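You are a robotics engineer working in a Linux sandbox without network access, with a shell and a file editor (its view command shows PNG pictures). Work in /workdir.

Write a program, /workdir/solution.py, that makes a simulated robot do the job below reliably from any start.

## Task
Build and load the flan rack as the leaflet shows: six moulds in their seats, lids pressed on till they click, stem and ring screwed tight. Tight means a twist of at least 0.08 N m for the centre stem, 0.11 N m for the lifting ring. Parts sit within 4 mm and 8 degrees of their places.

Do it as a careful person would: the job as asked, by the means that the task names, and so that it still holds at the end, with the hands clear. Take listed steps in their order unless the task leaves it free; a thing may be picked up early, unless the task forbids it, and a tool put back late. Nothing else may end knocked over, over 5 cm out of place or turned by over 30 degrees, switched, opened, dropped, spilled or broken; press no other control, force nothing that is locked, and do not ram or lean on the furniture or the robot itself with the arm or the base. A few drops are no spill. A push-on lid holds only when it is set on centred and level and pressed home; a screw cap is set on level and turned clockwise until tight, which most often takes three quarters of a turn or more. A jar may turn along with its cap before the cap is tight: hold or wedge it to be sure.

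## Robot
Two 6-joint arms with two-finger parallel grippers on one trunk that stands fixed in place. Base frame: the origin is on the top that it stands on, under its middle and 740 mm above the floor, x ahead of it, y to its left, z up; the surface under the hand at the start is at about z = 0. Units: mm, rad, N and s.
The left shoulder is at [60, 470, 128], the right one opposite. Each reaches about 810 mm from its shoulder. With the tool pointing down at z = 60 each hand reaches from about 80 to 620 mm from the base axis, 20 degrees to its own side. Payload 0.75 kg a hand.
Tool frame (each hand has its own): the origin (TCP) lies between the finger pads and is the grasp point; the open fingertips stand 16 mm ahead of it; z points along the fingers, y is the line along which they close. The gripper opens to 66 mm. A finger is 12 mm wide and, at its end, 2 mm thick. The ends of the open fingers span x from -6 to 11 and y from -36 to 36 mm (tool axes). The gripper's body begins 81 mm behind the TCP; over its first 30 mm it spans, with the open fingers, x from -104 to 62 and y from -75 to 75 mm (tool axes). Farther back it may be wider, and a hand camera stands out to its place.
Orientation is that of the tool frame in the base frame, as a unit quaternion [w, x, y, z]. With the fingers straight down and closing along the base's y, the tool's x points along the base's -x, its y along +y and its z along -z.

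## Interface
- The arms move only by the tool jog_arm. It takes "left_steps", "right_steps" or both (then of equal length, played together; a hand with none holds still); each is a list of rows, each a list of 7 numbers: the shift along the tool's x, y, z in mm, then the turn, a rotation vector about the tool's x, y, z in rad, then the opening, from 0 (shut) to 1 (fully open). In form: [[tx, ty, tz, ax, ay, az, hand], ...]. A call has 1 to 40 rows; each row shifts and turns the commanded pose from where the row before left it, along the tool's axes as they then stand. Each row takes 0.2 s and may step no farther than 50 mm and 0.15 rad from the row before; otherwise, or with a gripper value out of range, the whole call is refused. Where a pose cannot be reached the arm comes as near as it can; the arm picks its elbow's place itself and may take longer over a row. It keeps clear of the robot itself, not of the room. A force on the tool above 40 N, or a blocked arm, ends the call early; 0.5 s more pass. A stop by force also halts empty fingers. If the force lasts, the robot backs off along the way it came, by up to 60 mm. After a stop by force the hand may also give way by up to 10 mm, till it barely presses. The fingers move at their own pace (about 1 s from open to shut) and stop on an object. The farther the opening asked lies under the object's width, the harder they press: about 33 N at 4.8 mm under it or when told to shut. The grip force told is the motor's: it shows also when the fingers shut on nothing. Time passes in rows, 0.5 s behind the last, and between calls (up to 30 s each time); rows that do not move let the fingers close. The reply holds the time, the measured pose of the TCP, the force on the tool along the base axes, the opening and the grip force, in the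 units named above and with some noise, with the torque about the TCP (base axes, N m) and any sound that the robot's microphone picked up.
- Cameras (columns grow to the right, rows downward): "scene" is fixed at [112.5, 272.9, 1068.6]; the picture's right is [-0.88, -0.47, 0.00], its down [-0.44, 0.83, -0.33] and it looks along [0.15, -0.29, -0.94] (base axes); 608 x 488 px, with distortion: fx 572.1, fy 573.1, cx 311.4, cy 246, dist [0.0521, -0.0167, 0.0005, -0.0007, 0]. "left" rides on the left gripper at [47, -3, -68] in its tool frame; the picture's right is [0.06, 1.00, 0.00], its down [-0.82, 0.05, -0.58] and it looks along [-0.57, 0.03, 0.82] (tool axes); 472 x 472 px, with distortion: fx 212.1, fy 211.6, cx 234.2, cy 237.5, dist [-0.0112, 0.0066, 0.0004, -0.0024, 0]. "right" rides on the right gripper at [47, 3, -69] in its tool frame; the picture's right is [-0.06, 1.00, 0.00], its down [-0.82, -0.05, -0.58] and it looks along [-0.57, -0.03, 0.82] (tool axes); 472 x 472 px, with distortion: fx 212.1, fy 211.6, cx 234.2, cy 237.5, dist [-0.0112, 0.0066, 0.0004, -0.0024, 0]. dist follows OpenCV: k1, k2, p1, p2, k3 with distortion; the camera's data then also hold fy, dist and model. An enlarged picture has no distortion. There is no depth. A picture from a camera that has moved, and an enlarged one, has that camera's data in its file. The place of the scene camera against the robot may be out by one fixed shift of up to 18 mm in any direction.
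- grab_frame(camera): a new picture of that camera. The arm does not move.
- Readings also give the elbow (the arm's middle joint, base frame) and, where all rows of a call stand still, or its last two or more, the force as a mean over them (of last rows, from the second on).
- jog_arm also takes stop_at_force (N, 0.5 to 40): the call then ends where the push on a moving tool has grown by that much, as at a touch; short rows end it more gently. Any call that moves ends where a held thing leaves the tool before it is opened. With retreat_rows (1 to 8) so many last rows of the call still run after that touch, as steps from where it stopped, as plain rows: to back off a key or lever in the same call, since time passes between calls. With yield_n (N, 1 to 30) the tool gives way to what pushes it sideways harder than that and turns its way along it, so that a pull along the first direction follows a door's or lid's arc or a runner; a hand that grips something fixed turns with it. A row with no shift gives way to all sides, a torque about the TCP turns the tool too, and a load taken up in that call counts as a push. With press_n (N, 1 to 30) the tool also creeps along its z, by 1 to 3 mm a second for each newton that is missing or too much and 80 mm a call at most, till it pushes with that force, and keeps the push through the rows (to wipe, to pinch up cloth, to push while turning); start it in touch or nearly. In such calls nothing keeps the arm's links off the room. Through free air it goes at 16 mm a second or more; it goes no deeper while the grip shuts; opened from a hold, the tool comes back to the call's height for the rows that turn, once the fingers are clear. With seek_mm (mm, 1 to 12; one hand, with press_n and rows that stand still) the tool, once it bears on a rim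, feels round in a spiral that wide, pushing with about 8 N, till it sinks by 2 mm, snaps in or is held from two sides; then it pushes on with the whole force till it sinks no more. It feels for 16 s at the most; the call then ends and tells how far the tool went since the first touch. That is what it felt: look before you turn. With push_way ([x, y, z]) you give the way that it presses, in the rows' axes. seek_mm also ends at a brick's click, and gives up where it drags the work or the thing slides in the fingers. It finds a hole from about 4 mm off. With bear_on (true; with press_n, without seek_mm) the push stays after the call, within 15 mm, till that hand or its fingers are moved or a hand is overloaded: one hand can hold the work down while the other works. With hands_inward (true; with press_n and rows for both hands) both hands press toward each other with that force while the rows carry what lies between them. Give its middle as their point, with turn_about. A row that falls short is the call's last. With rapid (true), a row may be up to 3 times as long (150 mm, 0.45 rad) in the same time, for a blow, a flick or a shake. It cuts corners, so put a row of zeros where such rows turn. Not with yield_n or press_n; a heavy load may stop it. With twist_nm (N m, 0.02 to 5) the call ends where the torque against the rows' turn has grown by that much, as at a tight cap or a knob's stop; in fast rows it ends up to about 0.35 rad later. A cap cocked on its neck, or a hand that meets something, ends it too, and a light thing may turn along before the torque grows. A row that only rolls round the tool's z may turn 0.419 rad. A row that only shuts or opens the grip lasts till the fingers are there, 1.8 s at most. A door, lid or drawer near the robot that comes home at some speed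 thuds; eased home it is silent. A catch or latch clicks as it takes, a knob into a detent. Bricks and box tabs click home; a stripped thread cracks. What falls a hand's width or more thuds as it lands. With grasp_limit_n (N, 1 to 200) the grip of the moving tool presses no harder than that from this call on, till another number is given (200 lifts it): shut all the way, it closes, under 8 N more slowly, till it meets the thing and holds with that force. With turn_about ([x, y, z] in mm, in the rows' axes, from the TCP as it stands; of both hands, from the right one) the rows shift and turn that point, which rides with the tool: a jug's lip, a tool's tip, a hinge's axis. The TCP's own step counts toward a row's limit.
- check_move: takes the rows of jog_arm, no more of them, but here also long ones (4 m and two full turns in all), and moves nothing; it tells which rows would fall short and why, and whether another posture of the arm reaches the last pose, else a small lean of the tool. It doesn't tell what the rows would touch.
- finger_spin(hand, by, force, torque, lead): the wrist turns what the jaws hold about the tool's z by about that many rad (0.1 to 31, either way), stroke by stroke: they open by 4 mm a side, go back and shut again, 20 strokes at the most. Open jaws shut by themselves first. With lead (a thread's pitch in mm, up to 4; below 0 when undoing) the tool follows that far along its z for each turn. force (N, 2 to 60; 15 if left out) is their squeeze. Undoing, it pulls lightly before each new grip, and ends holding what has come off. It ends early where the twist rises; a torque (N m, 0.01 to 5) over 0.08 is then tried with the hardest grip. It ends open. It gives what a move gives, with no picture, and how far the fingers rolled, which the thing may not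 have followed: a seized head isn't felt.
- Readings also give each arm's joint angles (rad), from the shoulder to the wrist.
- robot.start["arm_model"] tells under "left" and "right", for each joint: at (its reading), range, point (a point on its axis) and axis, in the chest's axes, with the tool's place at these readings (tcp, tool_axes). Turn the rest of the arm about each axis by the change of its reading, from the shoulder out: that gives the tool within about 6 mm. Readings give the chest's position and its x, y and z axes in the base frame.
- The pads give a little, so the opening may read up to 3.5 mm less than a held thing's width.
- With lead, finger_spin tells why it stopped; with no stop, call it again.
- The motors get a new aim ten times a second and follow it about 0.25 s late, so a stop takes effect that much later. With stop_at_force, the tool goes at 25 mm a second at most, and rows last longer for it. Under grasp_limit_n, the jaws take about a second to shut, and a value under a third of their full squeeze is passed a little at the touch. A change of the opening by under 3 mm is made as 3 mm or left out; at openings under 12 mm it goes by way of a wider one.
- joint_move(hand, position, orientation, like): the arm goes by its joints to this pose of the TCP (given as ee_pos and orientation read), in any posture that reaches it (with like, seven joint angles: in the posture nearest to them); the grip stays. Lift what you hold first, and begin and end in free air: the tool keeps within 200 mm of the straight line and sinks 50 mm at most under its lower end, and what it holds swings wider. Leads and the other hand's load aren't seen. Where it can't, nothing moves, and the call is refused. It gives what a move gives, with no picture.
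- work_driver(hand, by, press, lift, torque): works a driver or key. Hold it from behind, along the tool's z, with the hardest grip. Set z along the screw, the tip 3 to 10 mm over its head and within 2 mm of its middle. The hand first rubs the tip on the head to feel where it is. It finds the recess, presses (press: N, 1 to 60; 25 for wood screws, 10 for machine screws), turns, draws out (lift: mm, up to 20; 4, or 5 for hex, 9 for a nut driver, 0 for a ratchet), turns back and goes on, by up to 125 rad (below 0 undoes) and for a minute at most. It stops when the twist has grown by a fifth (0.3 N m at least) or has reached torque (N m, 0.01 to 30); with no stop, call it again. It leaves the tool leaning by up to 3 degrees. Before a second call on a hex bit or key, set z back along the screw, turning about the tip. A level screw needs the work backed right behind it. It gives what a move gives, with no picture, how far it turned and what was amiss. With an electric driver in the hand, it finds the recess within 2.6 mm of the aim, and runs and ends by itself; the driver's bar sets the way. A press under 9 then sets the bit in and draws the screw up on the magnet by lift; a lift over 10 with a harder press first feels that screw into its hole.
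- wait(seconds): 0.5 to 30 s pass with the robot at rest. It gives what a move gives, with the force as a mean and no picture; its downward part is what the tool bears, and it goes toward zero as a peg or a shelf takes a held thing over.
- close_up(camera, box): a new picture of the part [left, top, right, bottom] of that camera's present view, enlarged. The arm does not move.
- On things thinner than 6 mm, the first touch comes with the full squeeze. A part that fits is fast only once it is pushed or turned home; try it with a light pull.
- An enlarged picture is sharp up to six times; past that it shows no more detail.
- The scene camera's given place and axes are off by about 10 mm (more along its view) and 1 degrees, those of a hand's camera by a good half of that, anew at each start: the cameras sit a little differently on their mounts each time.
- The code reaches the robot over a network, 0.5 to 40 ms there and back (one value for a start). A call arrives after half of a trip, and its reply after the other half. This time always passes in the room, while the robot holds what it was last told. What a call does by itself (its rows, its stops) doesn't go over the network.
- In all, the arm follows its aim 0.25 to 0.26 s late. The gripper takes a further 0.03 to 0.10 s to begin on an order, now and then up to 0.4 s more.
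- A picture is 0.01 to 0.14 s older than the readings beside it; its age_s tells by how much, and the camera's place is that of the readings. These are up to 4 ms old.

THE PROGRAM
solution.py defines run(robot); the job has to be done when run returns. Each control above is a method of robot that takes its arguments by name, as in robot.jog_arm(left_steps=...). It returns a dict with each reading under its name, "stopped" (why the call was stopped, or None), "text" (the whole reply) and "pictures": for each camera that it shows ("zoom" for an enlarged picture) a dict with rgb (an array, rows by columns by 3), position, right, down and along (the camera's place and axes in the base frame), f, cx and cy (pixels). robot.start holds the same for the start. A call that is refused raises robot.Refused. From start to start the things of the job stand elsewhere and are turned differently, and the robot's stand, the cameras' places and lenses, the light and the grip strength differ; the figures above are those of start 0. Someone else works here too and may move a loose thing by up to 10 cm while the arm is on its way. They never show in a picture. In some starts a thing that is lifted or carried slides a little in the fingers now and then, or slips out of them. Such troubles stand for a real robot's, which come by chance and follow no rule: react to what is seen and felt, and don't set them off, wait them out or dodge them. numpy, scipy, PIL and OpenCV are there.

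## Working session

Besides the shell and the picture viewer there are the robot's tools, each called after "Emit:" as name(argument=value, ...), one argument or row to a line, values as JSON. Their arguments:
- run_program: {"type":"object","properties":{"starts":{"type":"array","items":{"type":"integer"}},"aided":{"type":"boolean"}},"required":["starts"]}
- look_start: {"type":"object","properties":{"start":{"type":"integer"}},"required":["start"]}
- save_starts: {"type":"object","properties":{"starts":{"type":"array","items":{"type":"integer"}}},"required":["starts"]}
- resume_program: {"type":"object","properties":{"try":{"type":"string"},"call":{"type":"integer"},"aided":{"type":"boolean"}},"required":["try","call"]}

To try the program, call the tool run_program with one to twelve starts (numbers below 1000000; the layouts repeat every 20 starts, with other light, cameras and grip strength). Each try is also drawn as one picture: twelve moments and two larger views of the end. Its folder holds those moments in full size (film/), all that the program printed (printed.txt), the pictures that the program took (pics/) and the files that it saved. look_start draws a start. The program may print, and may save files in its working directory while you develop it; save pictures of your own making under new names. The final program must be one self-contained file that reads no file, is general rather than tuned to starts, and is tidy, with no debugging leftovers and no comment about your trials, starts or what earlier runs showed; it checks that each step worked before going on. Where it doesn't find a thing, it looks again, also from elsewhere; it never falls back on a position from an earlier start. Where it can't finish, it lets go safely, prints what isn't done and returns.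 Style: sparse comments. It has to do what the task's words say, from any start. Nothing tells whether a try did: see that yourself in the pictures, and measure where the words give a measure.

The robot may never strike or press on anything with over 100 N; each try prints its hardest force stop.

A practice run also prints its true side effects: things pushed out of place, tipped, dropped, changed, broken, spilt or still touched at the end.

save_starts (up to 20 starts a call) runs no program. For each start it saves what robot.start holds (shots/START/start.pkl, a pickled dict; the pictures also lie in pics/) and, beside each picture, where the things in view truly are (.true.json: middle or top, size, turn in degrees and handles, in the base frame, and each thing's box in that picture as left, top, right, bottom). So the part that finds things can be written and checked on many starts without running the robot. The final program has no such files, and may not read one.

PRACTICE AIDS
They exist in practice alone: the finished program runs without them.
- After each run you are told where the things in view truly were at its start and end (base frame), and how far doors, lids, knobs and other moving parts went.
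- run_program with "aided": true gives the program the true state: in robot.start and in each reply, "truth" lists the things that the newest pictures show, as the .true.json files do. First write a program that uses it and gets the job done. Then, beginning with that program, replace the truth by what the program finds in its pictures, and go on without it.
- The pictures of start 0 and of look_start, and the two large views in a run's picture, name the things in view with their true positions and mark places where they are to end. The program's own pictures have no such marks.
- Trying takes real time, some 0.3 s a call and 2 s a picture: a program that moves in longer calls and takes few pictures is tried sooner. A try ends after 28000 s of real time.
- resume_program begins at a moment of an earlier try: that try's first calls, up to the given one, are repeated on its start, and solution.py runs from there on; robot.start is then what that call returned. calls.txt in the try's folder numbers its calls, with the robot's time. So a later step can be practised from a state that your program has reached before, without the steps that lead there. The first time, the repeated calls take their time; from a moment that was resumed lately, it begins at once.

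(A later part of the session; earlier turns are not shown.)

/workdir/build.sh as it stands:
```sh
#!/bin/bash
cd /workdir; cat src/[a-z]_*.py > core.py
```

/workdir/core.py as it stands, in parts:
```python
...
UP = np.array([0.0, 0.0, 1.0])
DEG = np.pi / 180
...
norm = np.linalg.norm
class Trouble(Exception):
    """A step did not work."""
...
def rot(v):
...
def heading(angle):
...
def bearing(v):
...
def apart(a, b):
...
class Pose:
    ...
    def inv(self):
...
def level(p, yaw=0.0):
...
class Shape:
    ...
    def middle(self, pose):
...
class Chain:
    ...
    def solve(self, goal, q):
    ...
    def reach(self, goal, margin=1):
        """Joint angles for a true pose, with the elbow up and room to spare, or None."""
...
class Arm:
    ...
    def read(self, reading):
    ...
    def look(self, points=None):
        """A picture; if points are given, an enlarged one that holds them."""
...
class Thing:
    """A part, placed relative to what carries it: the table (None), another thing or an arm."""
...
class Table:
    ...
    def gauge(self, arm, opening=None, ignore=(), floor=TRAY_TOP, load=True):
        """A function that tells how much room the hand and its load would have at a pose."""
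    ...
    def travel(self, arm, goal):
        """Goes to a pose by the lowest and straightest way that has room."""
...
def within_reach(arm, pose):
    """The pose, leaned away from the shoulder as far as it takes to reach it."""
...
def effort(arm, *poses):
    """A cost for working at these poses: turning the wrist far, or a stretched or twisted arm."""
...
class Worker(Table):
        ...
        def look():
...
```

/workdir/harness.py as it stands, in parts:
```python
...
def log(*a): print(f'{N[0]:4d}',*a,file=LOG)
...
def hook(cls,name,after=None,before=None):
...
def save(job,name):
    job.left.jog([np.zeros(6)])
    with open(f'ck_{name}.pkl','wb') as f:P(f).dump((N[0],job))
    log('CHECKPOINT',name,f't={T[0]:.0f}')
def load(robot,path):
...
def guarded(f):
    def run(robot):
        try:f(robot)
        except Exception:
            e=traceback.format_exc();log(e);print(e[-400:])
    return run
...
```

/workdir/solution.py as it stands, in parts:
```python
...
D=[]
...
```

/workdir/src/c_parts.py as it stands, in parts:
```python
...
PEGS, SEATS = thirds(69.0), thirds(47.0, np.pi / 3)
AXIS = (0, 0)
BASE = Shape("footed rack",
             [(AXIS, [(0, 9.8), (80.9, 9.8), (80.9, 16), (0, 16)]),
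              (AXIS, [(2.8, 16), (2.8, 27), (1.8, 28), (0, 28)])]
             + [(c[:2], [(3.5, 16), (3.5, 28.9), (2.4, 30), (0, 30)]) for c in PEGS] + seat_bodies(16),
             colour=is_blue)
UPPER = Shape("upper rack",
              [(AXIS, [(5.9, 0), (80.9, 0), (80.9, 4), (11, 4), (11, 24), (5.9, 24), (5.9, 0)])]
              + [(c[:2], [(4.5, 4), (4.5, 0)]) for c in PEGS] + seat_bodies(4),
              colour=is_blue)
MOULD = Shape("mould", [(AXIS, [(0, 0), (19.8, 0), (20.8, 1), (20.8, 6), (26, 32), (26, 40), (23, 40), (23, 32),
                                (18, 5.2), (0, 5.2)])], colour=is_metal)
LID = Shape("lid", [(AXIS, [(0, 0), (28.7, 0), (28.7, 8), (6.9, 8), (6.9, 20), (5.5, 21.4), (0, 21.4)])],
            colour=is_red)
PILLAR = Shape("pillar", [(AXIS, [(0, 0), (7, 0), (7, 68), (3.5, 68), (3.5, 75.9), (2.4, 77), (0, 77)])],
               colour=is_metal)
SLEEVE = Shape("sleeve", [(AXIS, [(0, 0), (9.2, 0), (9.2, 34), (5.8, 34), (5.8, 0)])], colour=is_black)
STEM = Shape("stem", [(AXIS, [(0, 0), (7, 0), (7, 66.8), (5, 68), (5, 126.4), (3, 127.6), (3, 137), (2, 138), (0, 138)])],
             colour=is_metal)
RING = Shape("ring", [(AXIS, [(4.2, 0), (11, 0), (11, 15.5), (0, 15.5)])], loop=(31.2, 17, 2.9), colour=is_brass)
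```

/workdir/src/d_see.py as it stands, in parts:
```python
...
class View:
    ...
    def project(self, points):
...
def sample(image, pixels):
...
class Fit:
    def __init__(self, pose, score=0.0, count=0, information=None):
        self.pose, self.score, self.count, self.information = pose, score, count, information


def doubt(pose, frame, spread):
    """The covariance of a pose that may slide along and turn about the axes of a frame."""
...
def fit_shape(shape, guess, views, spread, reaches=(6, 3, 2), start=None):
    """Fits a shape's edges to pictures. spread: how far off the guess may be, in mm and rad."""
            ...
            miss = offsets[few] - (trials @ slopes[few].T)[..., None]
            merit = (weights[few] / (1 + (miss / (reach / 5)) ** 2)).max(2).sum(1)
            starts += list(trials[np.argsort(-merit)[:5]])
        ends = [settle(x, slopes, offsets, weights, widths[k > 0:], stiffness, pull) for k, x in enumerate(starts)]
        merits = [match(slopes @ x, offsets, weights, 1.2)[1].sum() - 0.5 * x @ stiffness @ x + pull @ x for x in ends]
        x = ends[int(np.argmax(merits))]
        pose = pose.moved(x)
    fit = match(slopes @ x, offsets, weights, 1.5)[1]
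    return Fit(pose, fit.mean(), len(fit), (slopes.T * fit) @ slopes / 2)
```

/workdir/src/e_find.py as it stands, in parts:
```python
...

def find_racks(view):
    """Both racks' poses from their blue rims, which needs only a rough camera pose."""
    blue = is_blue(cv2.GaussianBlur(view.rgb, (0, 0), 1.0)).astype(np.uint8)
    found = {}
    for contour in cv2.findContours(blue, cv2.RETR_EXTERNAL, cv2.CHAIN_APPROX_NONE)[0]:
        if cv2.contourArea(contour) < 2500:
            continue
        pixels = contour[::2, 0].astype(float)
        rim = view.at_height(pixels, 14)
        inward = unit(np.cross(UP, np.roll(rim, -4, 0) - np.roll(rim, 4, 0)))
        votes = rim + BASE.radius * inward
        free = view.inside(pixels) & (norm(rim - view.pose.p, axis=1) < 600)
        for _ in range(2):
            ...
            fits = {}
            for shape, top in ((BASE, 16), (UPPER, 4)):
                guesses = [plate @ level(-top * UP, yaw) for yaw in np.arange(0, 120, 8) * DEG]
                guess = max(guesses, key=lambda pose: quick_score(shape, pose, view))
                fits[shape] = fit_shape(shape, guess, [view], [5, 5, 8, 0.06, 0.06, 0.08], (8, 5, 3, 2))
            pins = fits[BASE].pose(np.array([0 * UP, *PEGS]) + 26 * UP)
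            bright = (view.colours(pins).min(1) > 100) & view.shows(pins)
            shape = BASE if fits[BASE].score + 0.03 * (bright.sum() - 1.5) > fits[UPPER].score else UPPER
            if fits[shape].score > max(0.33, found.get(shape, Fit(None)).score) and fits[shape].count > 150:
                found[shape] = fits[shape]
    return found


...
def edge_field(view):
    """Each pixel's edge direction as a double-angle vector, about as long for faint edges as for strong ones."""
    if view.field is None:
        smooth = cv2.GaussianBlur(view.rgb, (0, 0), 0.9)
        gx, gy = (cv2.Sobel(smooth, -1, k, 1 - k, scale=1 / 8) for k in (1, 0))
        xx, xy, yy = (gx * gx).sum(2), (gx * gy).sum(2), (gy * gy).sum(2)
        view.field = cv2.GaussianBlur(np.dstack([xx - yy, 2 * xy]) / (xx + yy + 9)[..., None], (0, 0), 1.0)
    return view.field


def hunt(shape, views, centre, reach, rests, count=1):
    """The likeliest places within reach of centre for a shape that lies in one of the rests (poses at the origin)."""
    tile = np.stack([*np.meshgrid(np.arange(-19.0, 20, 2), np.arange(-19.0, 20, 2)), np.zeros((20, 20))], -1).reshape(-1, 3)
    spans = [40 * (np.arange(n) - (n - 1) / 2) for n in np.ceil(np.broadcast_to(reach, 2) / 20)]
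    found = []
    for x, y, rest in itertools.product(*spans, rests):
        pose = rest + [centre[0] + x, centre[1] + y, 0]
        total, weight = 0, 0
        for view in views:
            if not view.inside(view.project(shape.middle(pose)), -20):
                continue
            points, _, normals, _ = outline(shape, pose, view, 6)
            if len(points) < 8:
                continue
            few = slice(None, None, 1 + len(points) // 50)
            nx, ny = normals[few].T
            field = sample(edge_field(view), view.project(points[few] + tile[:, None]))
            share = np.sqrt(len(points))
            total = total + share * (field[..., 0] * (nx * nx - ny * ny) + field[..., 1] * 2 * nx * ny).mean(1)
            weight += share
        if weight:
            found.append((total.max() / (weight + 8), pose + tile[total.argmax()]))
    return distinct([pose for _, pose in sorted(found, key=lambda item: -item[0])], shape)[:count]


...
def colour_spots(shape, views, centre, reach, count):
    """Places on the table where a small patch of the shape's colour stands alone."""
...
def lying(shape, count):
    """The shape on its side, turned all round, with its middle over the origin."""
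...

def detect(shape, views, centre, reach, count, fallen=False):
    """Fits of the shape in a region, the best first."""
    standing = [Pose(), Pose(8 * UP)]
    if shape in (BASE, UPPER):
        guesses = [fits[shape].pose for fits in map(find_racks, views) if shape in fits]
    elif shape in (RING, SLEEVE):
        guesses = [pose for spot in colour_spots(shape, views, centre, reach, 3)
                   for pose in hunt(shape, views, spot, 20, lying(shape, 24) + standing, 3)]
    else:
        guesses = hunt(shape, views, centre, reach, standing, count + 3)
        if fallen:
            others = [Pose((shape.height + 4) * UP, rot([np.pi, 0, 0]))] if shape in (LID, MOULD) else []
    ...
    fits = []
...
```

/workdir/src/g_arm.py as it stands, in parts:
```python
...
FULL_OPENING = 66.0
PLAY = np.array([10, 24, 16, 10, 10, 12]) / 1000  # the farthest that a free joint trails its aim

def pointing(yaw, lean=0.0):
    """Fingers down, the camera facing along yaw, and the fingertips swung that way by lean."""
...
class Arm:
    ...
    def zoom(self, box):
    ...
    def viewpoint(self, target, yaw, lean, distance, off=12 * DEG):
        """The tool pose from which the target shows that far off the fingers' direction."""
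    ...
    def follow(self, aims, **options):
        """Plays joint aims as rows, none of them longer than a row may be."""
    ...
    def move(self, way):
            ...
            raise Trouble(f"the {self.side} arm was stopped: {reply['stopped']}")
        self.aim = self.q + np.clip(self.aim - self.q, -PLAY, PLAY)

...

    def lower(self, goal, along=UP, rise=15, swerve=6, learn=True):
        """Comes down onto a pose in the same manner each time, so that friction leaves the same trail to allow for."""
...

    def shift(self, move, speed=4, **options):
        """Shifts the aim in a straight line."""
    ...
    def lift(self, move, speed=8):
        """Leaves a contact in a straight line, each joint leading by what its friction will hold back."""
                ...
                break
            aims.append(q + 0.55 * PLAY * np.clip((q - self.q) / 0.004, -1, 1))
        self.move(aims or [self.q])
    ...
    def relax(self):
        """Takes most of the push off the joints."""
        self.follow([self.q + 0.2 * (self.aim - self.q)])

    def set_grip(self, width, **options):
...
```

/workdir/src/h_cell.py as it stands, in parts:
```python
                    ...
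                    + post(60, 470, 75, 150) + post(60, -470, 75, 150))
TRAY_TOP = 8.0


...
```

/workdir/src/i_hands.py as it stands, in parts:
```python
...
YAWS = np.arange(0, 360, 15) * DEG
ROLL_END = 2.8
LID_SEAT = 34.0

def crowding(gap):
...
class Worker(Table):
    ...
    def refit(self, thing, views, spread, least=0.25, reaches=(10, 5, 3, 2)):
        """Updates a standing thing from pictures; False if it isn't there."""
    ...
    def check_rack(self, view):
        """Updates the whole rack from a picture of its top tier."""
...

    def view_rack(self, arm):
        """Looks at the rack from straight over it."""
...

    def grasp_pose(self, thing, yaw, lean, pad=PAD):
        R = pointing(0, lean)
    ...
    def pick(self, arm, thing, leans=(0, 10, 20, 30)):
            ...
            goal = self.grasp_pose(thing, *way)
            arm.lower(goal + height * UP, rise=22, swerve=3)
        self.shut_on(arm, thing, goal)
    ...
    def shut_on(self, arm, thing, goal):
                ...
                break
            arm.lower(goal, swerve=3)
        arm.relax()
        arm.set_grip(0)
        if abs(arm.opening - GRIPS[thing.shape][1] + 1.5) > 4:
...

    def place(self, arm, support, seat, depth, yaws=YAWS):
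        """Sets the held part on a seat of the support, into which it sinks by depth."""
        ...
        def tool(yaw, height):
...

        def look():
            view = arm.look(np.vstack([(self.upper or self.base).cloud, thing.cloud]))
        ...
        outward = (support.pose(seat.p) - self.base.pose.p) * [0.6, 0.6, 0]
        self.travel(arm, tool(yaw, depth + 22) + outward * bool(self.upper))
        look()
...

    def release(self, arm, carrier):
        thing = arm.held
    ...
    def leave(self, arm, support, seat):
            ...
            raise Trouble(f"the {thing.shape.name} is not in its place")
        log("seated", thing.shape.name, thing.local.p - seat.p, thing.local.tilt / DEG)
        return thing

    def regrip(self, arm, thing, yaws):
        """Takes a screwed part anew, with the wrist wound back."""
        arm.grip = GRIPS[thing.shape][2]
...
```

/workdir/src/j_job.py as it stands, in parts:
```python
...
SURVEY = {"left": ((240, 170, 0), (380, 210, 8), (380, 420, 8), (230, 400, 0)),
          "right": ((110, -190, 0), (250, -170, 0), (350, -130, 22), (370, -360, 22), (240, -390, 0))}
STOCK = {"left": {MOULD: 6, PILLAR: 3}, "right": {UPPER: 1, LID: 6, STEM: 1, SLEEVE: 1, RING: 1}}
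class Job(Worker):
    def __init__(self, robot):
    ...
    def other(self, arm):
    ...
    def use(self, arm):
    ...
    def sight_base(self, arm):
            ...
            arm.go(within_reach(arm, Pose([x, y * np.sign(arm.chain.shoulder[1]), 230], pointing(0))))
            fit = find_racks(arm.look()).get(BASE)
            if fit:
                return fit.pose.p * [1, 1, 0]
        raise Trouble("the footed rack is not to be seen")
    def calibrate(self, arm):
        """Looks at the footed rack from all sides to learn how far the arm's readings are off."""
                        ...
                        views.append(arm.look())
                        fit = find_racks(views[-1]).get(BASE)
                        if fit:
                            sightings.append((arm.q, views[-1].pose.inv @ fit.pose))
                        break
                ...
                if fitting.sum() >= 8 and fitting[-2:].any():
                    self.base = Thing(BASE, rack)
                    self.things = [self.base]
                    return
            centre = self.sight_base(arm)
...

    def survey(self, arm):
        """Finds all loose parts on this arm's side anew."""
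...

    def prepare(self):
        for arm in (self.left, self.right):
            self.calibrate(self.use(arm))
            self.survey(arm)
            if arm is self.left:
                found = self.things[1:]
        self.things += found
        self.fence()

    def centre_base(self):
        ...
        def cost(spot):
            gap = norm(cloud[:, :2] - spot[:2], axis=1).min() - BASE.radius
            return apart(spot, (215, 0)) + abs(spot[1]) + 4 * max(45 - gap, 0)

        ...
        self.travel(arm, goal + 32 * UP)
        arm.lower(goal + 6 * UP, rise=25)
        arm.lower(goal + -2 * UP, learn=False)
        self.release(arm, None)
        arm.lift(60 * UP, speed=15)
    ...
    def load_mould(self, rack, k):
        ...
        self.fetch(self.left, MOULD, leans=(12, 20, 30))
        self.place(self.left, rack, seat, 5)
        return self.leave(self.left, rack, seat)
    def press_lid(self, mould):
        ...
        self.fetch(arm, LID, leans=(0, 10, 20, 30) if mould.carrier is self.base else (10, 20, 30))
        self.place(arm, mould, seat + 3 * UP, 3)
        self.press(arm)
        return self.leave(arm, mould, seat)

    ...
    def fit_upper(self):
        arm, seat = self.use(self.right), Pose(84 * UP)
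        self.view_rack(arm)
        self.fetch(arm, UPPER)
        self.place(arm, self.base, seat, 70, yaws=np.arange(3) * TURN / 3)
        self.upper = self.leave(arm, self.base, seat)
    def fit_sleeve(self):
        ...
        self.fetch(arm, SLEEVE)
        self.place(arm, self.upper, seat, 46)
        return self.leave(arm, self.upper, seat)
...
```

```bash
cd /workdir; python3 - <<'E'
p='src/e_find.py';s=open(p).read()
s=s.replace('''[..., None], (0, 0), 1.0)
    return view.field''','''[..., None], (0, 0), 1.0)
        view.field[[0, -1]] = view.field[:, [0, -1]] = 0
    return view.field''')
s=s.replace('''            field = sample(edge_field(view), view.project(points[few] + tile[:, None]))
            share = np.sqrt(len(points))
            total = total + share * (field[..., 0] * (nx * nx - ny * ny) + field[..., 1] * 2 * nx * ny).mean(1)
''','''            field = sample(edge_field(view), view.project(points[few] + tile[:, None]))
            rare = ((normals[few] @ normals[few].T) ** 8).sum(1) ** -0.6
            share = np.sqrt(len(points))
            total = total + share * (field[..., 0] * (nx * nx - ny * ny) + field[..., 1] * 2 * nx * ny) @ rare / rare.sum()
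''')
a=s.index('def detect(')
s=s[:a]+'''def overlap(shape, pose, other_shape, other_pose):
    """Whether two parts would stand in each other, seen from above."""
    def spine(shape, pose):
        girth = shape.rings[:, 2].max()
        return pose(np.linspace(0.1, 0.9, 9)[:, None] * shape.height * UP)[:, :2], girth

    (a, ra), (b, rb) = spine(shape, pose), spine(other_shape, other_pose)
    return norm(a[:, None] - b, axis=2).min() < 0.75 * (ra + rb)


def detect(shape, views, centre, reach, count, taken=(), fallen=False):
    """Fits of the shape in a region, clear of the (shape, pose) pairs that are taken, the best first."""
    standing = [Pose(), Pose(TRAY_TOP * UP)]
    if shape in (BASE, UPPER):
        guesses = [pose for view in views for fit in find_racks(view, shape) for pose in [fit.pose]]
    elif shape in (RING, SLEEVE):
        guesses = [pose for spot in colour_spots(shape, views, centre, reach, 4)
                   for pose in hunt(shape, views, spot, 20, lying(shape, 24) + standing, 3)]
    else:
        guesses = hunt(shape, views, centre, reach, standing, count + 12)
        if fallen:
            others = [Pose((shape.height + 4) * UP, rot([np.pi, 0, 0]))] if shape in (LID, MOULD) else []
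            guesses += hunt(shape, views, centre, reach, others + lying(shape, 24) * (shape is not LID), count + 8)
    fits = []
    for guess in guesses:
        if not any(overlap(shape, guess, *other) for other in taken):
            tip = 0.03 if guess.tilt < 0.01 and shape in (PILLAR, STEM, SLEEVE) else 0.15
            spread = doubt(guess, Pose(shape.middle(guess)), [3, 3, 3, tip, tip, 0.15])
            fits.append(fit_shape(shape, guess, views, spread, (7, 4, 2)))
    kept = []
    for fit in sorted(fits, key=lambda fit: -fit.merit):
        if not any(overlap(shape, fit.pose, shape, other.pose) for other in kept):
            kept.append(fit)
    return kept[:count]
'''
s=s.replace('''[pose for view in views for fit in find_racks(view, shape) for pose in [fit.pose]]''','''[fit.pose for view in views for fit in find_racks(view, shape)]''')
s=s.replace('''def find_racks(view):
    """Both racks' poses from their blue rims, which needs only a rough camera pose."""''','''def find_racks(view, wanted):
    """Fits of a rack, the best first, from its blue rim, which needs only a rough camera pose."""''')
s=s.replace("    found = {}\n    for contour","    found = []\n    for contour")
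s=s.replace('''            if fits[shape].score > max(0.33, found.get(shape, Fit(None)).score) and fits[shape].count > 150:
                found[shape] = fits[shape]
    return found''','''            if shape is wanted and fits[shape].score > 0.33 and fits[shape].count > 150:
                found.append(fits[shape])
    return sorted(found, key=lambda fit: -fit.merit)''')
open(p,'w').write(s)
p='src/d_see.py';s=open(p).read()
s=s.replace('''    def __init__(self, pose, score=0.0, count=0, information=None):
        self.pose, self.score, self.count, self.information = pose, score, count, information
''','''    def __init__(self, pose, score=0.0, count=0):
        self.pose, self.score, self.count = pose, score, count
        self.merit = score * count / (count + 30)
''').replace("Fit(pose, fit.mean(), len(fit), (slopes.T * fit) @ slopes / 2)","Fit(pose, fit.mean(), len(fit))")
open(p,'w').write(s)
p='src/h_cell.py';s=open(p).read();s=s.replace("TRAY_TOP = 8.0\n","");open(p,'w').write(s)
p='src/c_parts.py';s=open(p).read();s=s.replace("AXIS = (0, 0)\n","AXIS = (0, 0)\nTRAY_TOP = 8.0\n");open(p,'w').write(s)
p='src/j_job.py';s=open(p).read()
s=s.replace('''            fit = find_racks(arm.look()).get(BASE)
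            if fit:
                return''','''            for fit in find_racks(arm.look(), BASE):
                return''').replace('''                        fit = find_racks(views[-1]).get(BASE)
                        if fit:
''','''                        for fit in find_racks(views[-1], BASE)[:1]:
''')
open(p,'w').write(s)
E
./build.sh; cat > tmp/s6.py <<'E'
from tmp.s5 import *
import time
def ev(r,hands=('left','right')):
    job,V,T=sv(r);taken=[(BASE,job.base.pose)];out=r[:3]+r[9:]
    for h in hands:
      for sh,n in STOCK[h].items():
        t=time.time();H=detect(sh,V[h],(300,290 if h=='left' else -290),(280,260),n+1,taken);t=time.time()-t
        taken+=[(sh,f.pose) for f in H[:n]];out+=f' |{sh.name[:3]}'
        for k,F in enumerate(H):
            d=min([apart(sh.middle(F.pose),u['p']) for u in T if sh.name.split()[0] in u['name']]+[999])
            if k>=n-1 or sh is PILLAR:out+=f' {F.merit:.2f}{"*" if d<11 else ""}'
    print(out,flush=True)
if __name__=='__main__':
    import sys
    for r in sys.argv[1:]:ev(r)
E
cp runs/012_start0/ck_prepared.pkl runs/012_start0/ck_prepare.pkl; cp runs/012_start5/ck_prepared.pkl runs/012_start5/ck_prepare.pkl
time (python3 -m tmp.s6 012_start0 012_start5 019_start0 & python3 -m tmp.s6 019_start1 019_start5; wait)
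```

```text
0120 |mou 0.37* 0.27 |pil 0.52* 0.47* 0.44* 0.30 |upp 0.39* |lid 0.37* 0.16 |ste 0.39 0.21 |sle 0.39* 0.17 |rin 0.30
0191 |mou 0.33* 0.30 |pil 0.48* 0.45* 0.35* 0.25 |upp 0.52* |lid 0.42 0.11 |ste 0.48 0.28 |sle 0.44* 0.25 |rin 0.25 0.07
0125 |mou 0.38* 0.30 |pil 0.41* 0.38* 0.36 0.32* |upp 0.55* |lid 0.38 0.14 |ste 0.41 0.30 |sle 0.51* 0.20 |rin 0.34
0195 |mou 0.39* 0.32 |pil 0.42* 0.40* 0.37 0.34* |upp 0.55* |lid 0.40* 0.15 |ste 0.43 0.30 |sle 0.53* 0.18 |rin 0.38
0190 |mou 0.41* 0.28 |pil 0.54* 0.50* 0.48* 0.30 |upp 0.40* |lid 0.37* 0.15 |ste 0.42 0.24 |sle 0.40* 0.19 |rin 0.27
real	0m36.079s
user	1m0.163s
sys	0m0.429s
```

```bash
cd /workdir; python3 - <<'E'
p='src/g_arm.py';s=open(p).read()
s=s.replace('''PLAY = np.array([10, 24, 16, 10, 10, 12]) / 1000  # the farthest that a free joint trails its aim''',
'''PLAY = np.array([12, 16, 22, 10, 8, 12]) / 1000  # how far a joint's aim goes back before the joint follows
MOST_TRAIL = np.array([25, 65, 50, 25, 30, 30]) / 1000''')
s=s.replace("np.clip(self.aim - self.q, -PLAY, PLAY)","np.clip(self.aim - self.q, -MOST_TRAIL, MOST_TRAIL)")
a=s.index("    def lower(");b=s.index("    def shift(")
s=s[:a]+'''    def lower(self, goal, learn=0.7):
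        """Comes down onto a pose in the same manner each time, so that friction leaves the same trail to allow for."""
        side = np.cross(UP, heading(bearing(goal.p - self.chain.shoulder)))
        q, aims = self.chain.reach(goal, margin=0), []
        for height, swerve in ((22, 5), (22, 5), (18, 2.5), (14, 0), (10, 0), (6, 0), (3, 0), (1.5, 0), (0, 0), (0, 0)):
            q = None if q is None else self.chain.solve(goal + height * UP + swerve * side, q)
            if q is None:
                raise Trouble(f"the {self.side} arm can't get there")
            aims.append(q + self.trail)
        self.follow(aims)
        self.trail += learn * (np.clip(self.aim - self.q, -MOST_TRAIL, MOST_TRAIL) - self.trail)

'''+s[b:]
s=s.replace("aims.append(q + 0.55 * PLAY * np.clip((q - self.q) / 0.004, -1, 1))","aims.append(q + self.trail + PLAY * np.clip((q - self.q) / 0.006, -1, 1))")
s=s.replace('''        """Takes most of the push off the joints."""
        self.follow([self.q + 0.2 * (self.aim - self.q)])''','''        """Takes the push off what the hand bears on."""
        self.follow([self.q + self.trail])''')
open(p,'w').write(s)

p='src/i_hands.py';s=open(p).read()
s=s.replace("LID_SEAT = 34.0","LID_SEAT = 35.5")
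a=s.index("    def view_rack(");b=s.index("    def grasp_pose(")
s=s[:a]+'''    def inspect(self, arm, thing, turn=0.0):
        """A picture of a thing from above, out of the way of everything."""
        target, room = thing.shape.middle(thing.pose), self.gauge(arm)
        out = bearing(target - arm.chain.shoulder) + turn

        def spot(yaw, lean):
            poses = (arm.viewpoint(target, out + yaw * DEG, lean * DEG, distance, (0 if arm.held else 10) * DEG)
                     for distance in range(170, 500, 15))
            return next((pose for pose in poses if pose.p[2] > 180), None)

        def cost(way):
            pose = spot(*way)
            if pose is None or pose.p[0] > 380 or pose.p[0] < 70:
                return np.inf
            return effort(arm, pose) + crowding(room(pose) - 8) + 0.04 * abs(way[0]) + 0.2 * abs(way[1] - 8)

        self.travel(arm, spot(*min(itertools.product((0, -30, 30, -70, 70, -110, 110), (8, -8, 16, 24, 34, 44)), key=cost)))
        return arm.look(thing.cloud)

'''+s[b:]
s=s.replace("arm.lower(goal + height * UP, rise=22, swerve=3)","arm.lower(goal + height * UP, learn=1 if height else 0.7)")
s=s.replace("arm.lower(goal, swerve=3)","arm.lower(goal)").replace('''        arm.relax()
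        arm.set_grip(0)''','''        arm.set_grip(0)''')
a=s.index("        self.travel(arm, tool(yaw, depth + 22)");b=s.index("    def release(")
s=s[:a]+'''        self.travel(arm, tool(yaw, depth + 26) + outward * bool(self.upper))
        look()
        arm.lower(tool(yaw, depth + 12), learn=1)
        for _ in range(4):
            look()
            for attempt in range(7):
                arm.lower(tool(yaw, depth + 4))
                x, y, height = offset()
                if np.hypot(x, y) < slack + 0.1 * attempt and depth + 1 < height < depth + 7:
                    break
            arm.shift((depth - 4.5 - height) * UP, speed=2.5)
            if offset()[2] > depth - 2.2:
                arm.shift(-4 * UP, speed=2)
            log("offset", attempt, np.array([x, y, height]), offset())
            if offset()[2] < depth - 2.2:
                if depth > 6:
                    arm.shift((6 - depth - 2) * UP)
                    log("bottom", offset())
                return
            arm.lift(14 * UP)
        raise Trouble(f"the {thing.shape.name} doesn't go into its place")

    def press(self, arm):
        """Pushes down, a little harder each time, till it snaps."""
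        for _ in range(14):
            reply = arm.shift(-3 * UP, speed=1.5)
            if any(word in reply["text"] for word in ("snap", "click")):
                return True
            if reply["stopped"] or reply[arm.side + "_ft_force"][2] > 35:
                break
        return False

'''+s[b:]
s=s.replace("def place(self, arm, support, seat, depth, yaws=YAWS):","def place(self, arm, support, seat, depth, slack=0.8, yaws=YAWS):")
s=s.replace('''        def look():''','''        def offset():
            return (support.pose @ seat).inv(thing.pose.p)

        def look():''')
s=s.replace('''thing.local.tilt / DEG)
''','''thing.local.tilt / DEG)
        if thing.shape is MOULD:
            thing.local = seat @ level(0 * UP, thing.local.yaw)
            self.refit(thing, [view], [1.2, 1.2, 0.1, 0.002, 0.002, 0.01])
''')
open(p,'w').write(s)

p='src/j_job.py';s=open(p).read()
a=s.index("    def survey(");b=s.index("    def prepare(")
s=s[:a]+'''    def survey(self, arm, fallen=False):
        """Finds all loose parts on this arm's side anew."""
        stock = STOCK[arm.side]
        self.things = [thing for thing in self.things if thing.carrier or thing.shape not in stock]
        arm.grip, views = FULL_OPENING, []
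        centre = (300, np.sign(arm.chain.shoulder[1]) * 250)
        for shift, yaw in (((0, 0, 0), 0), ((-25, 70, 0), 30), ((-25, -70, 0), -30)):
            for x, y, lean in SURVEY[arm.side]:
                self.travel(arm, within_reach(arm, Pose([x, y, 215], pointing(yaw * DEG, lean * DEG)) + shift))
                views += [arm.zoom(box) for box in ((0, 0, 256, 256), (215, 0, 471, 256))]
            for shape in stock:
                if self.missing(arm, shape):
                    taken = [(thing.shape, thing.pose) for thing in self.things]
                    for fit in detect(shape, views, centre, (280, 300), self.missing(arm, shape) + 3, taken, fallen or yaw):
                        self.confirm(arm, Thing(shape, fit.pose), fit.merit)
            if not any(self.missing(arm, shape) for shape in stock):
                return
        raise Trouble("not to be found: " + ", ".join(shape.name for shape in stock if self.missing(arm, shape)))

    def missing(self, arm, shape):
        return STOCK[arm.side][shape] - sum(thing.shape is shape for thing in self.things)

    def confirm(self, arm, thing, merit):
        """Adds a find to the things, a doubtful one only after a closer look."""
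        if merit > 0.12 and self.missing(arm, thing.shape):
            tip = 0.03 if thing.shape in (PILLAR, STEM) else 0.1
            if merit > 0.42 or self.refit(thing, [self.inspect(arm, thing)], [4, 4, 3, tip, tip, 0.08], 0.34, (20, 10, 5, 3)):
                self.things.append(thing)

'''+s[b:]
s=s.replace('''        for arm in (self.left, self.right):
            self.calibrate(self.use(arm))
            self.survey(arm)
            if arm is self.left:
                found = self.things[1:]
        self.things += found
''','''        for arm in (self.left, self.right):
            self.calibrate(self.use(arm))
            self.survey(arm)
''').replace('''                    self.base = Thing(BASE, rack)
                    self.things = [self.base]
''','''                    self.things = [thing for thing in self.things if thing is not self.base]
                    self.base = Thing(BASE, rack)
                    self.things.append(self.base)
''')
s=s.replace("4 * max(45 - gap, 0)","4 * max(30 - gap, 0)")
s=s.replace('''        arm.lower(goal + 6 * UP, rise=25)
        arm.lower(goal + -2 * UP, learn=False)
''','''        arm.lower(goal + 12 * UP, learn=1)
        arm.lower(goal + -3 * UP, learn=0)
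''')
s=s.replace("self.place(self.left, rack, seat, 5)","self.place(self.left, rack, seat, 5, 1.3)")
s=s.replace('''        self.place(arm, mould, seat + 3 * UP, 3)
        self.press(arm)
''','''        self.place(arm, mould, seat, 4.5, 0.6)
        log("SNAP", self.press(arm), (mould.pose @ seat).inv(arm.held.pose.p))
''').replace("self.view_rack(arm)","self.check_rack(self.inspect(arm, self.base))").replace("seat, 70, yaws","seat, 70, 1.0, yaws").replace("seat, 46)","seat, 46, 1.3)")
open(p,'w').write(s)
p='harness.py';s=open(p).read()
s=s.replace("SH={k:v","""D=[]
hook(Arm,'jog',lambda s,r,c,*a,**k:D.append((s.side,s.aim.copy(),s.q.copy(),r[s.side+'_ft_force'],r[s.side+'_wrist_torque'])))
SH={k:v""").replace("    log('CHECKPOINT'","    pickle.dump(D,open('d.pkl','wb'));log('CHECKPOINT'").replace("print(e[-400:])","print(e.split('\\n')[-2])")
open(p,'w').write(s)
E
./build.sh; sed -i "s/None,'pillar2')/None,None)/" solution.py; cat > sm.sh <<'E'
#!/bin/bash
for d in runs/$1*; do echo "== $d"; grep -E 'CHECK|seated|offset|bottom|SNAP|Trouble|Error|stopped|heard|False|TROUBLE' $d/log.txt | grep -v raise | sed -E 's/([0-9]\.[0-9])[0-9]+/\1/g; s/\[ +/[/g; s/ +/ /g; s/CHECKPOINT ([a-z0-9]*) t=/<\1>/; s/> jog_arm.*(heard|stopped)/\1/; s/stopped in row.*torque grew.*/twist/; s/^ ?([0-9]+) (seated|offset|bottom|SNAP)/\2/' | cut -c1-120 | tr '\n' ';' ; echo; done
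E
chmod +x sm.sh
```

```text
(no output)
```

Emit:
run_program(
  starts=[0,1,5],
)

```text
start 0: the program ran to its end; ended at 6 s after 2 calls; force stops 0; side effects: none; picture: runs/021_start0/film.png
truly, at the start (base frame, mm): footed flan rack middle [307.0, 53.0, 15.0], turned 88.0 degrees; pillar middle [285.0, 190.0, 47.0], turned -90.0 degrees; pillar middle [375.0, 190.0, 47.0], turned -90.0 degrees; pillar middle [465.0, 190.0, 47.0], turned -90.0 degrees; upper flan rack middle [402.0, -151.0, 20.0], turned -96.0 degrees; flan mould middle [280.0, 365.0, 28.0], turned -90.0 degrees; flan mould middle [264.0, 267.0, 28.0], turned 45.0 degrees; flan mould middle [375.0, 365.0, 28.0], turned -90.0 degrees; flan mould middle [375.0, 277.0, 28.0], turned -90.0 degrees; flan mould middle [470.0, 365.0, 28.0], turned -90.0 degrees; flan mould middle [470.0, 277.0, 28.0], turned -90.0 degrees; stem sleeve middle [374.0, -266.0, 25.0], turned -169.0 degrees; mould lid middle [302.0, -377.0, 19.0], turned -87.0 degrees; mould lid middle [306.0, -467.0, 19.0], turned -87.0 degrees; mould lid middle [381.0, -329.0, 19.0], turned 86.0 degrees; mould lid middle [401.0, -463.0, 19.0], turned -87.0 degrees
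truly, at the end (base frame, mm): footed flan rack middle [307.0, 53.0, 15.0], turned 88.0 degrees; pillar middle [285.0, 190.0, 47.0], turned -90.0 degrees; pillar middle [375.0, 190.0, 47.0], turned -90.0 degrees; pillar middle [465.0, 190.0, 47.0], turned -90.0 degrees; upper flan rack middle [402.0, -151.0, 20.0], turned -96.0 degrees; flan mould middle [280.0, 365.0, 28.0], turned -90.0 degrees; flan mould middle [264.0, 267.0, 28.0], turned 45.0 degrees; flan mould middle [375.0, 365.0, 28.0], turned -90.0 degrees; flan mould middle [375.0, 277.0, 28.0], turned -90.0 degrees; flan mould middle [470.0, 365.0, 28.0], turned -90.0 degrees; flan mould middle [470.0, 277.0, 28.0], turned -90.0 degrees; mould lid middle [302.0, -377.0, 19.0], turned -87.0 degrees; mould lid middle [306.0, -467.0, 19.0], turned -87.0 degrees; mould lid middle [381.0, -329.0, 19.0], turned 86.0 degrees; mould lid middle [531.0, -467.0, 19.0], turned -121.0 degrees; lifting ring middle [263.0, -284.0, 16.0], turned 86.0 degrees
core.Trouble: the right arm was stopped: stopped in row 16 (right hand): the arm was blocked (hand on the other arm); the commanded pose is now the measured one

start 1: the program ran to its end; ended at 7 s after 3 calls; force stops 0; side effects: none; picture: runs/021_start1/film.png
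truly, at the start (base frame, mm): footed flan rack middle [228.0, 24.0, 15.0], turned 170.0 degrees; pillar middle [225.0, 228.0, 47.0], turned -91.0 degrees; pillar middle [315.0, 228.0, 47.0], turned -91.0 degrees; pillar middle [405.0, 227.0, 47.0], turned -91.0 degrees; upper flan rack middle [424.0, -6.0, 20.0], turned -90.0 degrees; flan mould middle [222.0, 403.0, 28.0], turned -91.0 degrees; flan mould middle [221.0, 315.0, 28.0], turned -91.0 degrees; flan mould middle [317.0, 403.0, 28.0], turned -91.0 degrees; flan mould middle [316.0, 315.0, 28.0], turned -91.0 degrees; flan mould middle [412.0, 402.0, 28.0], turned -91.0 degrees; flan mould middle [411.0, 314.0, 28.0], turned -91.0 degrees; stem sleeve middle [315.0, -195.0, 9.0], turned 171.0 degrees; mould lid middle [253.0, -325.0, 19.0], turned -95.0 degrees; mould lid middle [246.0, -415.0, 19.0], turned -95.0 degrees; mould lid middle [348.0, -333.0, 19.0], turned -95.0 degrees; mould lid middle [340.0, -422.0, 19.0], turned -95.0 degrees
truly, at the end (base frame, mm): footed flan rack middle [228.0, 24.0, 15.0], turned 170.0 degrees; pillar middle [225.0, 228.0, 47.0], turned -91.0 degrees; pillar middle [315.0, 228.0, 47.0], turned -91.0 degrees; pillar middle [405.0, 227.0, 47.0], turned -91.0 degrees; upper flan rack middle [424.0, -6.0, 20.0], turned -90.0 degrees; flan mould middle [222.0, 403.0, 28.0], turned -91.0 degrees; flan mould middle [221.0, 315.0, 28.0], turned -91.0 degrees; flan mould middle [317.0, 403.0, 28.0], turned -91.0 degrees; flan mould middle [316.0, 315.0, 28.0], turned -91.0 degrees; flan mould middle [412.0, 402.0, 28.0], turned -91.0 degrees; flan mould middle [411.0, 314.0, 28.0], turned -91.0 degrees; stem sleeve middle [315.0, -195.0, 9.0], turned 171.0 degrees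; mould lid middle [253.0, -325.0, 19.0], turned -95.0 degrees; mould lid middle [246.0, -415.0, 19.0], turned -95.0 degrees; mould lid middle [348.0, -333.0, 19.0], turned -95.0 degrees; mould lid middle [476.0, -325.0, 19.0], turned 76.0 degrees
core.Trouble: the right arm was stopped: stopped in row 7 (left hand): the arm was blocked (hand on the other arm); the commanded pose is now the measured one

start 5: the program ran to its end; ended at 9 s after 3 calls; force stops 0; side effects: none; picture: runs/021_start5/film.png
truly, at the start (base frame, mm): footed flan rack middle [225.0, 83.0, 15.0], turned -177.0 degrees; pillar middle [230.0, 277.0, 47.0], turned -92.0 degrees; pillar middle [320.0, 275.0, 47.0], turned -92.0 degrees; pillar middle [410.0, 272.0, 47.0], turned -92.0 degrees; upper flan rack middle [415.0, 7.0, 20.0], turned -93.0 degrees; flan mould middle [230.0, 452.0, 28.0], turned -92.0 degrees; flan mould middle [227.0, 364.0, 28.0], turned -92.0 degrees; flan mould middle [325.0, 450.0, 28.0], turned -92.0 degrees; flan mould middle [322.0, 362.0, 28.0], turned -92.0 degrees; flan mould middle [420.0, 447.0, 28.0], turned -92.0 degrees; flan mould middle [417.0, 359.0, 28.0], turned -92.0 degrees; stem sleeve middle [299.0, -191.0, 25.0], turned -117.0 degrees; mould lid middle [230.0, -278.0, 19.0], turned -86.0 degrees; mould lid middle [235.0, -368.0, 19.0], turned -86.0 degrees; mould lid middle [324.0, -272.0, 19.0], turned -86.0 degrees; mould lid middle [401.0, -360.0, 19.0], turned -87.0 degrees
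truly, at the end (base frame, mm): footed flan rack middle [225.0, 83.0, 15.0], turned -177.0 degrees; pillar middle [230.0, 277.0, 47.0], turned -92.0 degrees; pillar middle [320.0, 275.0, 47.0], turned -92.0 degrees; pillar middle [410.0, 272.0, 47.0], turned -92.0 degrees; upper flan rack middle [415.0, 7.0, 20.0], turned -93.0 degrees; flan mould middle [230.0, 452.0, 28.0], turned -92.0 degrees; flan mould middle [227.0, 364.0, 28.0], turned -92.0 degrees; flan mould middle [325.0, 450.0, 28.0], turned -92.0 degrees; flan mould middle [322.0, 362.0, 28.0], turned -92.0 degrees; flan mould middle [420.0, 447.0, 28.0], turned -92.0 degrees; flan mould middle [417.0, 359.0, 28.0], turned -92.0 degrees; stem sleeve middle [299.0, -191.0, 25.0], turned -117.0 degrees; mould lid middle [230.0, -278.0, 19.0], turned -86.0 degrees; mould lid middle [235.0, -368.0, 19.0], turned -86.0 degrees; mould lid middle [324.0, -272.0, 19.0], turned -86.0 degrees; mould lid middle [401.0, -360.0, 19.0], turned -87.0 degrees
TypeError: Arm.lower() got an unexpected keyword argument 'rise'
```

```bash
cd /workdir; ./sm.sh 021
```

```text
== runs/021_start0
 262 stopped in row 16 (right hand): the arm was blocked (hand on the other arm); the commanded pose is now the measured;core.Trouble: the right arm was stopped: stopped in row 16 (right hand): the arm was blocked (hand on the other arm); th;
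== runs/021_start1
 263 stopped in row 7 (left hand): the arm was blocked (hand on the other arm); the commanded pose is now the measured o;core.Trouble: the right arm was stopped: stopped in row 7 (left hand): the arm was blocked (hand on the other arm); the ;
== runs/021_start5
TypeError: Arm.lower() got an unexpected keyword argument 'rise';
```

```bash
cd /workdir; ls; wc -l src/*.py; cat build.sh; cat harness.py
```

```text
__pycache__
build.sh
core.py
dev.py
harness.py
kin0.py
lg.sh
lib0.py
mont.py
ov.py
pics
runs
shots
sm.sh
solution.py
src
start0
tmp
vis0.py
viz.py
  100 src/a_base.py
  124 src/b_shape.py
   52 src/c_parts.py
  153 src/d_see.py
  156 src/e_find.py
  105 src/f_chain.py
  171 src/g_arm.py
  145 src/h_cell.py
  243 src/i_hands.py
  176 src/j_job.py
 1425 total
#!/bin/bash
cd /workdir; cat src/[a-z]_*.py > core.py
import sys; sys.path.insert(0,'/workdir')
import core, pickle, time, traceback, os, copy
from core import *
np.set_printoptions(precision=1,suppress=True,linewidth=200,floatmode='fixed')
LOG=open('log.txt','w',buffering=1);N=[0];T=[0]
def log(*a): print(f'{N[0]:4d}',*a,file=LOG)
class Spy:
    def __init__(s,r): s._r=r;s.start=r.start;s.Refused=r.Refused
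    def __getattr__(s,n):
        f=getattr(s._r,n)
        def g(**k):
            N[0]+=1;r=f(**k)
            if 't' in r:T[0]=r['t']
            if n not in('grab_frame','close_up'):
                h=k.get('hand') or ('left' if 'left_steps' in k else 'right')
                extra=[l for l in r['text'].split('\n') if not l.startswith(('t:','left_','right_','chest','left joints','right joints'))]
                o={a:b for a,b in k.items() if not a.endswith('_steps')}
                if extra or o or r['stopped']: log('  >',n,o,r.get(h+'_ee_pos'),r.get(h+'_ft_force'),r.get(h+'_wrist_torque'),r.get(h+'_opening'),' | '.join(extra)[:400])
            return r
        return g
def ps(p): return f'{p.p} t{p.tilt/DEG:.1f} y{p.yaw/DEG:.0f}'
core.log=log
LAST=[]
_fit=core.fit_shape
def fit_spy(shape,guess,views,*a,**k):
    f=_fit(shape,guess,views,*a,**k);LAST.append((shape,f,views));del LAST[:-4];return f
core.fit_shape=fit_spy
os.makedirs('ov',exist_ok=True)
def draw(thing,view,tag):
    im=view.rgb.astype(np.uint8).copy()
    for q in outline(thing.shape,thing.pose,view,5)[1]: cv2.circle(im,(int(round(q[0]*8)),int(round(q[1]*8))),6,(0,255,0),-1,shift=3)
    cv2.putText(im,f'{N[0]} {tag} {thing.shape.name}',(5,20),0,.6,(255,0,255),2);cv2.imwrite(f'ov/{N[0]:04d}_{tag}_{thing.shape.name.split()[0]}.jpg',im[...,::-1])
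def hook(cls,name,after=None,before=None):
    f=getattr(cls,name)
    def g(s,*a,**k):
        c=before(s,*a,**k) if before else None
        r=f(s,*a,**k)
        if after: after(s,r,c,*a,**k)
        return r
    setattr(cls,name,g)
def a_refit(s,r,c,thing,views,*a,**k):
    f=LAST[-1][1];d=f.pose.minus(c);log('refit',thing.shape.name,r,f'{f.score:.2f}/{f.count}',ps(f.pose),'moved',d[:3],d[3:]/DEG);draw(thing,LAST[-1][2][0],'fit')
hook(Worker,'refit',a_refit,lambda s,t,*a,**k:t.pose)
def a_held(s,r,c,arm,*a,**k):
    t=arm.held;d=t.local.minus(c);log('held',t.shape.name,r,[f'{l[1].score:.2f}/{l[1].count}' for l in LAST[-2:]],'pad',t.local(UP*GRIPS[t.shape][0]),'axis',t.local.axis[:2]/DEG,'moved',d[:3],'open',arm.opening);draw(t,LAST[-1][2][0],'held')
hook(Worker,'refit_held',a_held,lambda s,arm,*a,**k:arm.held.local)
def a_lower(s,r,c,goal,*a,**k):
    d=s.pose.minus(goal);log('lower',s.side,goal.p,'miss',d[:3],d[3:]/DEG,'trail',s.trail*1000)
hook(Arm,'lift',lambda s,r,c,m,*a,**k:log('lift',s.side,m,'miss',s.pose.p-c-m),lambda s,*a,**k:s.pose.p)
hook(Arm,'lower',a_lower)
hook(Table,'travel',lambda s,r,c,arm,goal,*a,**k:log('travel',arm.side,ps(goal),'miss',arm.pose.p-goal.p,f'room {s.gauge(arm)(arm.pose):.0f} t={T[0]:.0f}'))
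hook(Job,'survey',lambda s,r,c,arm,*a,**k:log('survey',arm.side,*[f'\n      {t.shape.name} {ps(t.pose)}' for t in s.things if t.shape in STOCK[arm.side] and not t.carrier]))
hook(Chain,'calibrate',lambda s,r,c,*a,**k:log('calib',r[0].p,r[1].sum(),len(r[1]),s.errors*np.r_[[57.3]*9,[1]*6,[57.3]*3]))
D=[]
hook(Arm,'jog',lambda s,r,c,*a,**k:D.append((s.side,s.aim.copy(),s.q.copy(),r[s.side+'_ft_force'],r[s.side+'_wrist_torque'])))
SH={k:v for k,v in vars(core).items() if isinstance(v,Shape)}
class P(pickle.Pickler):
    def persistent_id(s,o):
        if isinstance(o,Spy):return 'robot'
        if isinstance(o,Shape):return [k for k,v in SH.items() if v is o][0]
class U(pickle.Unpickler):
    def persistent_load(s,k): return s.robot if k=='robot' else SH[k]
def save(job,name):
    job.left.jog([np.zeros(6)])
    with open(f'ck_{name}.pkl','wb') as f:P(f).dump((N[0],job))
    pickle.dump(D,open('d.pkl','wb'));log('CHECKPOINT',name,f't={T[0]:.0f}')
def load(robot,path):
    u=U(open('/workdir/runs/'+path,'rb'));u.robot=Spy(robot);N[0],job=u.load();return job
def guarded(f):
    def run(robot):
        try:f(robot)
        except Exception:
            e=traceback.format_exc();log(e);print(e.split('\n')[-2])
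    return run
def steps(job):
    S=[('prepare',job.prepare),('centre',job.centre_base),('stem',job.fit_stem)]
    def M(r,k): job.__dict__.setdefault('moulds',[]).append(job.load_mould(r,k))
    S+=[(f'mould{k}',lambda k=k:M(job.base,k)) for k in range(3)]+[(f'lid{k}',lambda k=k:job.press_lid(job.moulds[k])) for k in range(3)]
    S+=[(f'pillar{k}',lambda k=k:job.stand_pillar(k)) for k in range(3)]+[('upper',job.fit_upper),('sleeve',job.fit_sleeve),('ring',job.fit_ring)]
    S+=[(f'mould{k+3}',lambda k=k:M(job.upper,k)) for k in range(3)]+[(f'lid{k}',lambda k=k:job.press_lid(job.moulds[k])) for k in range(3,6)]
    return S
def play(job,after=None,until=None):
    S=steps(job);names=[n for n,_ in S]
    for n,f in S[names.index(after)+1 if after else 0:names.index(until)+1 if until else None]:
        f();save(job,n)
```

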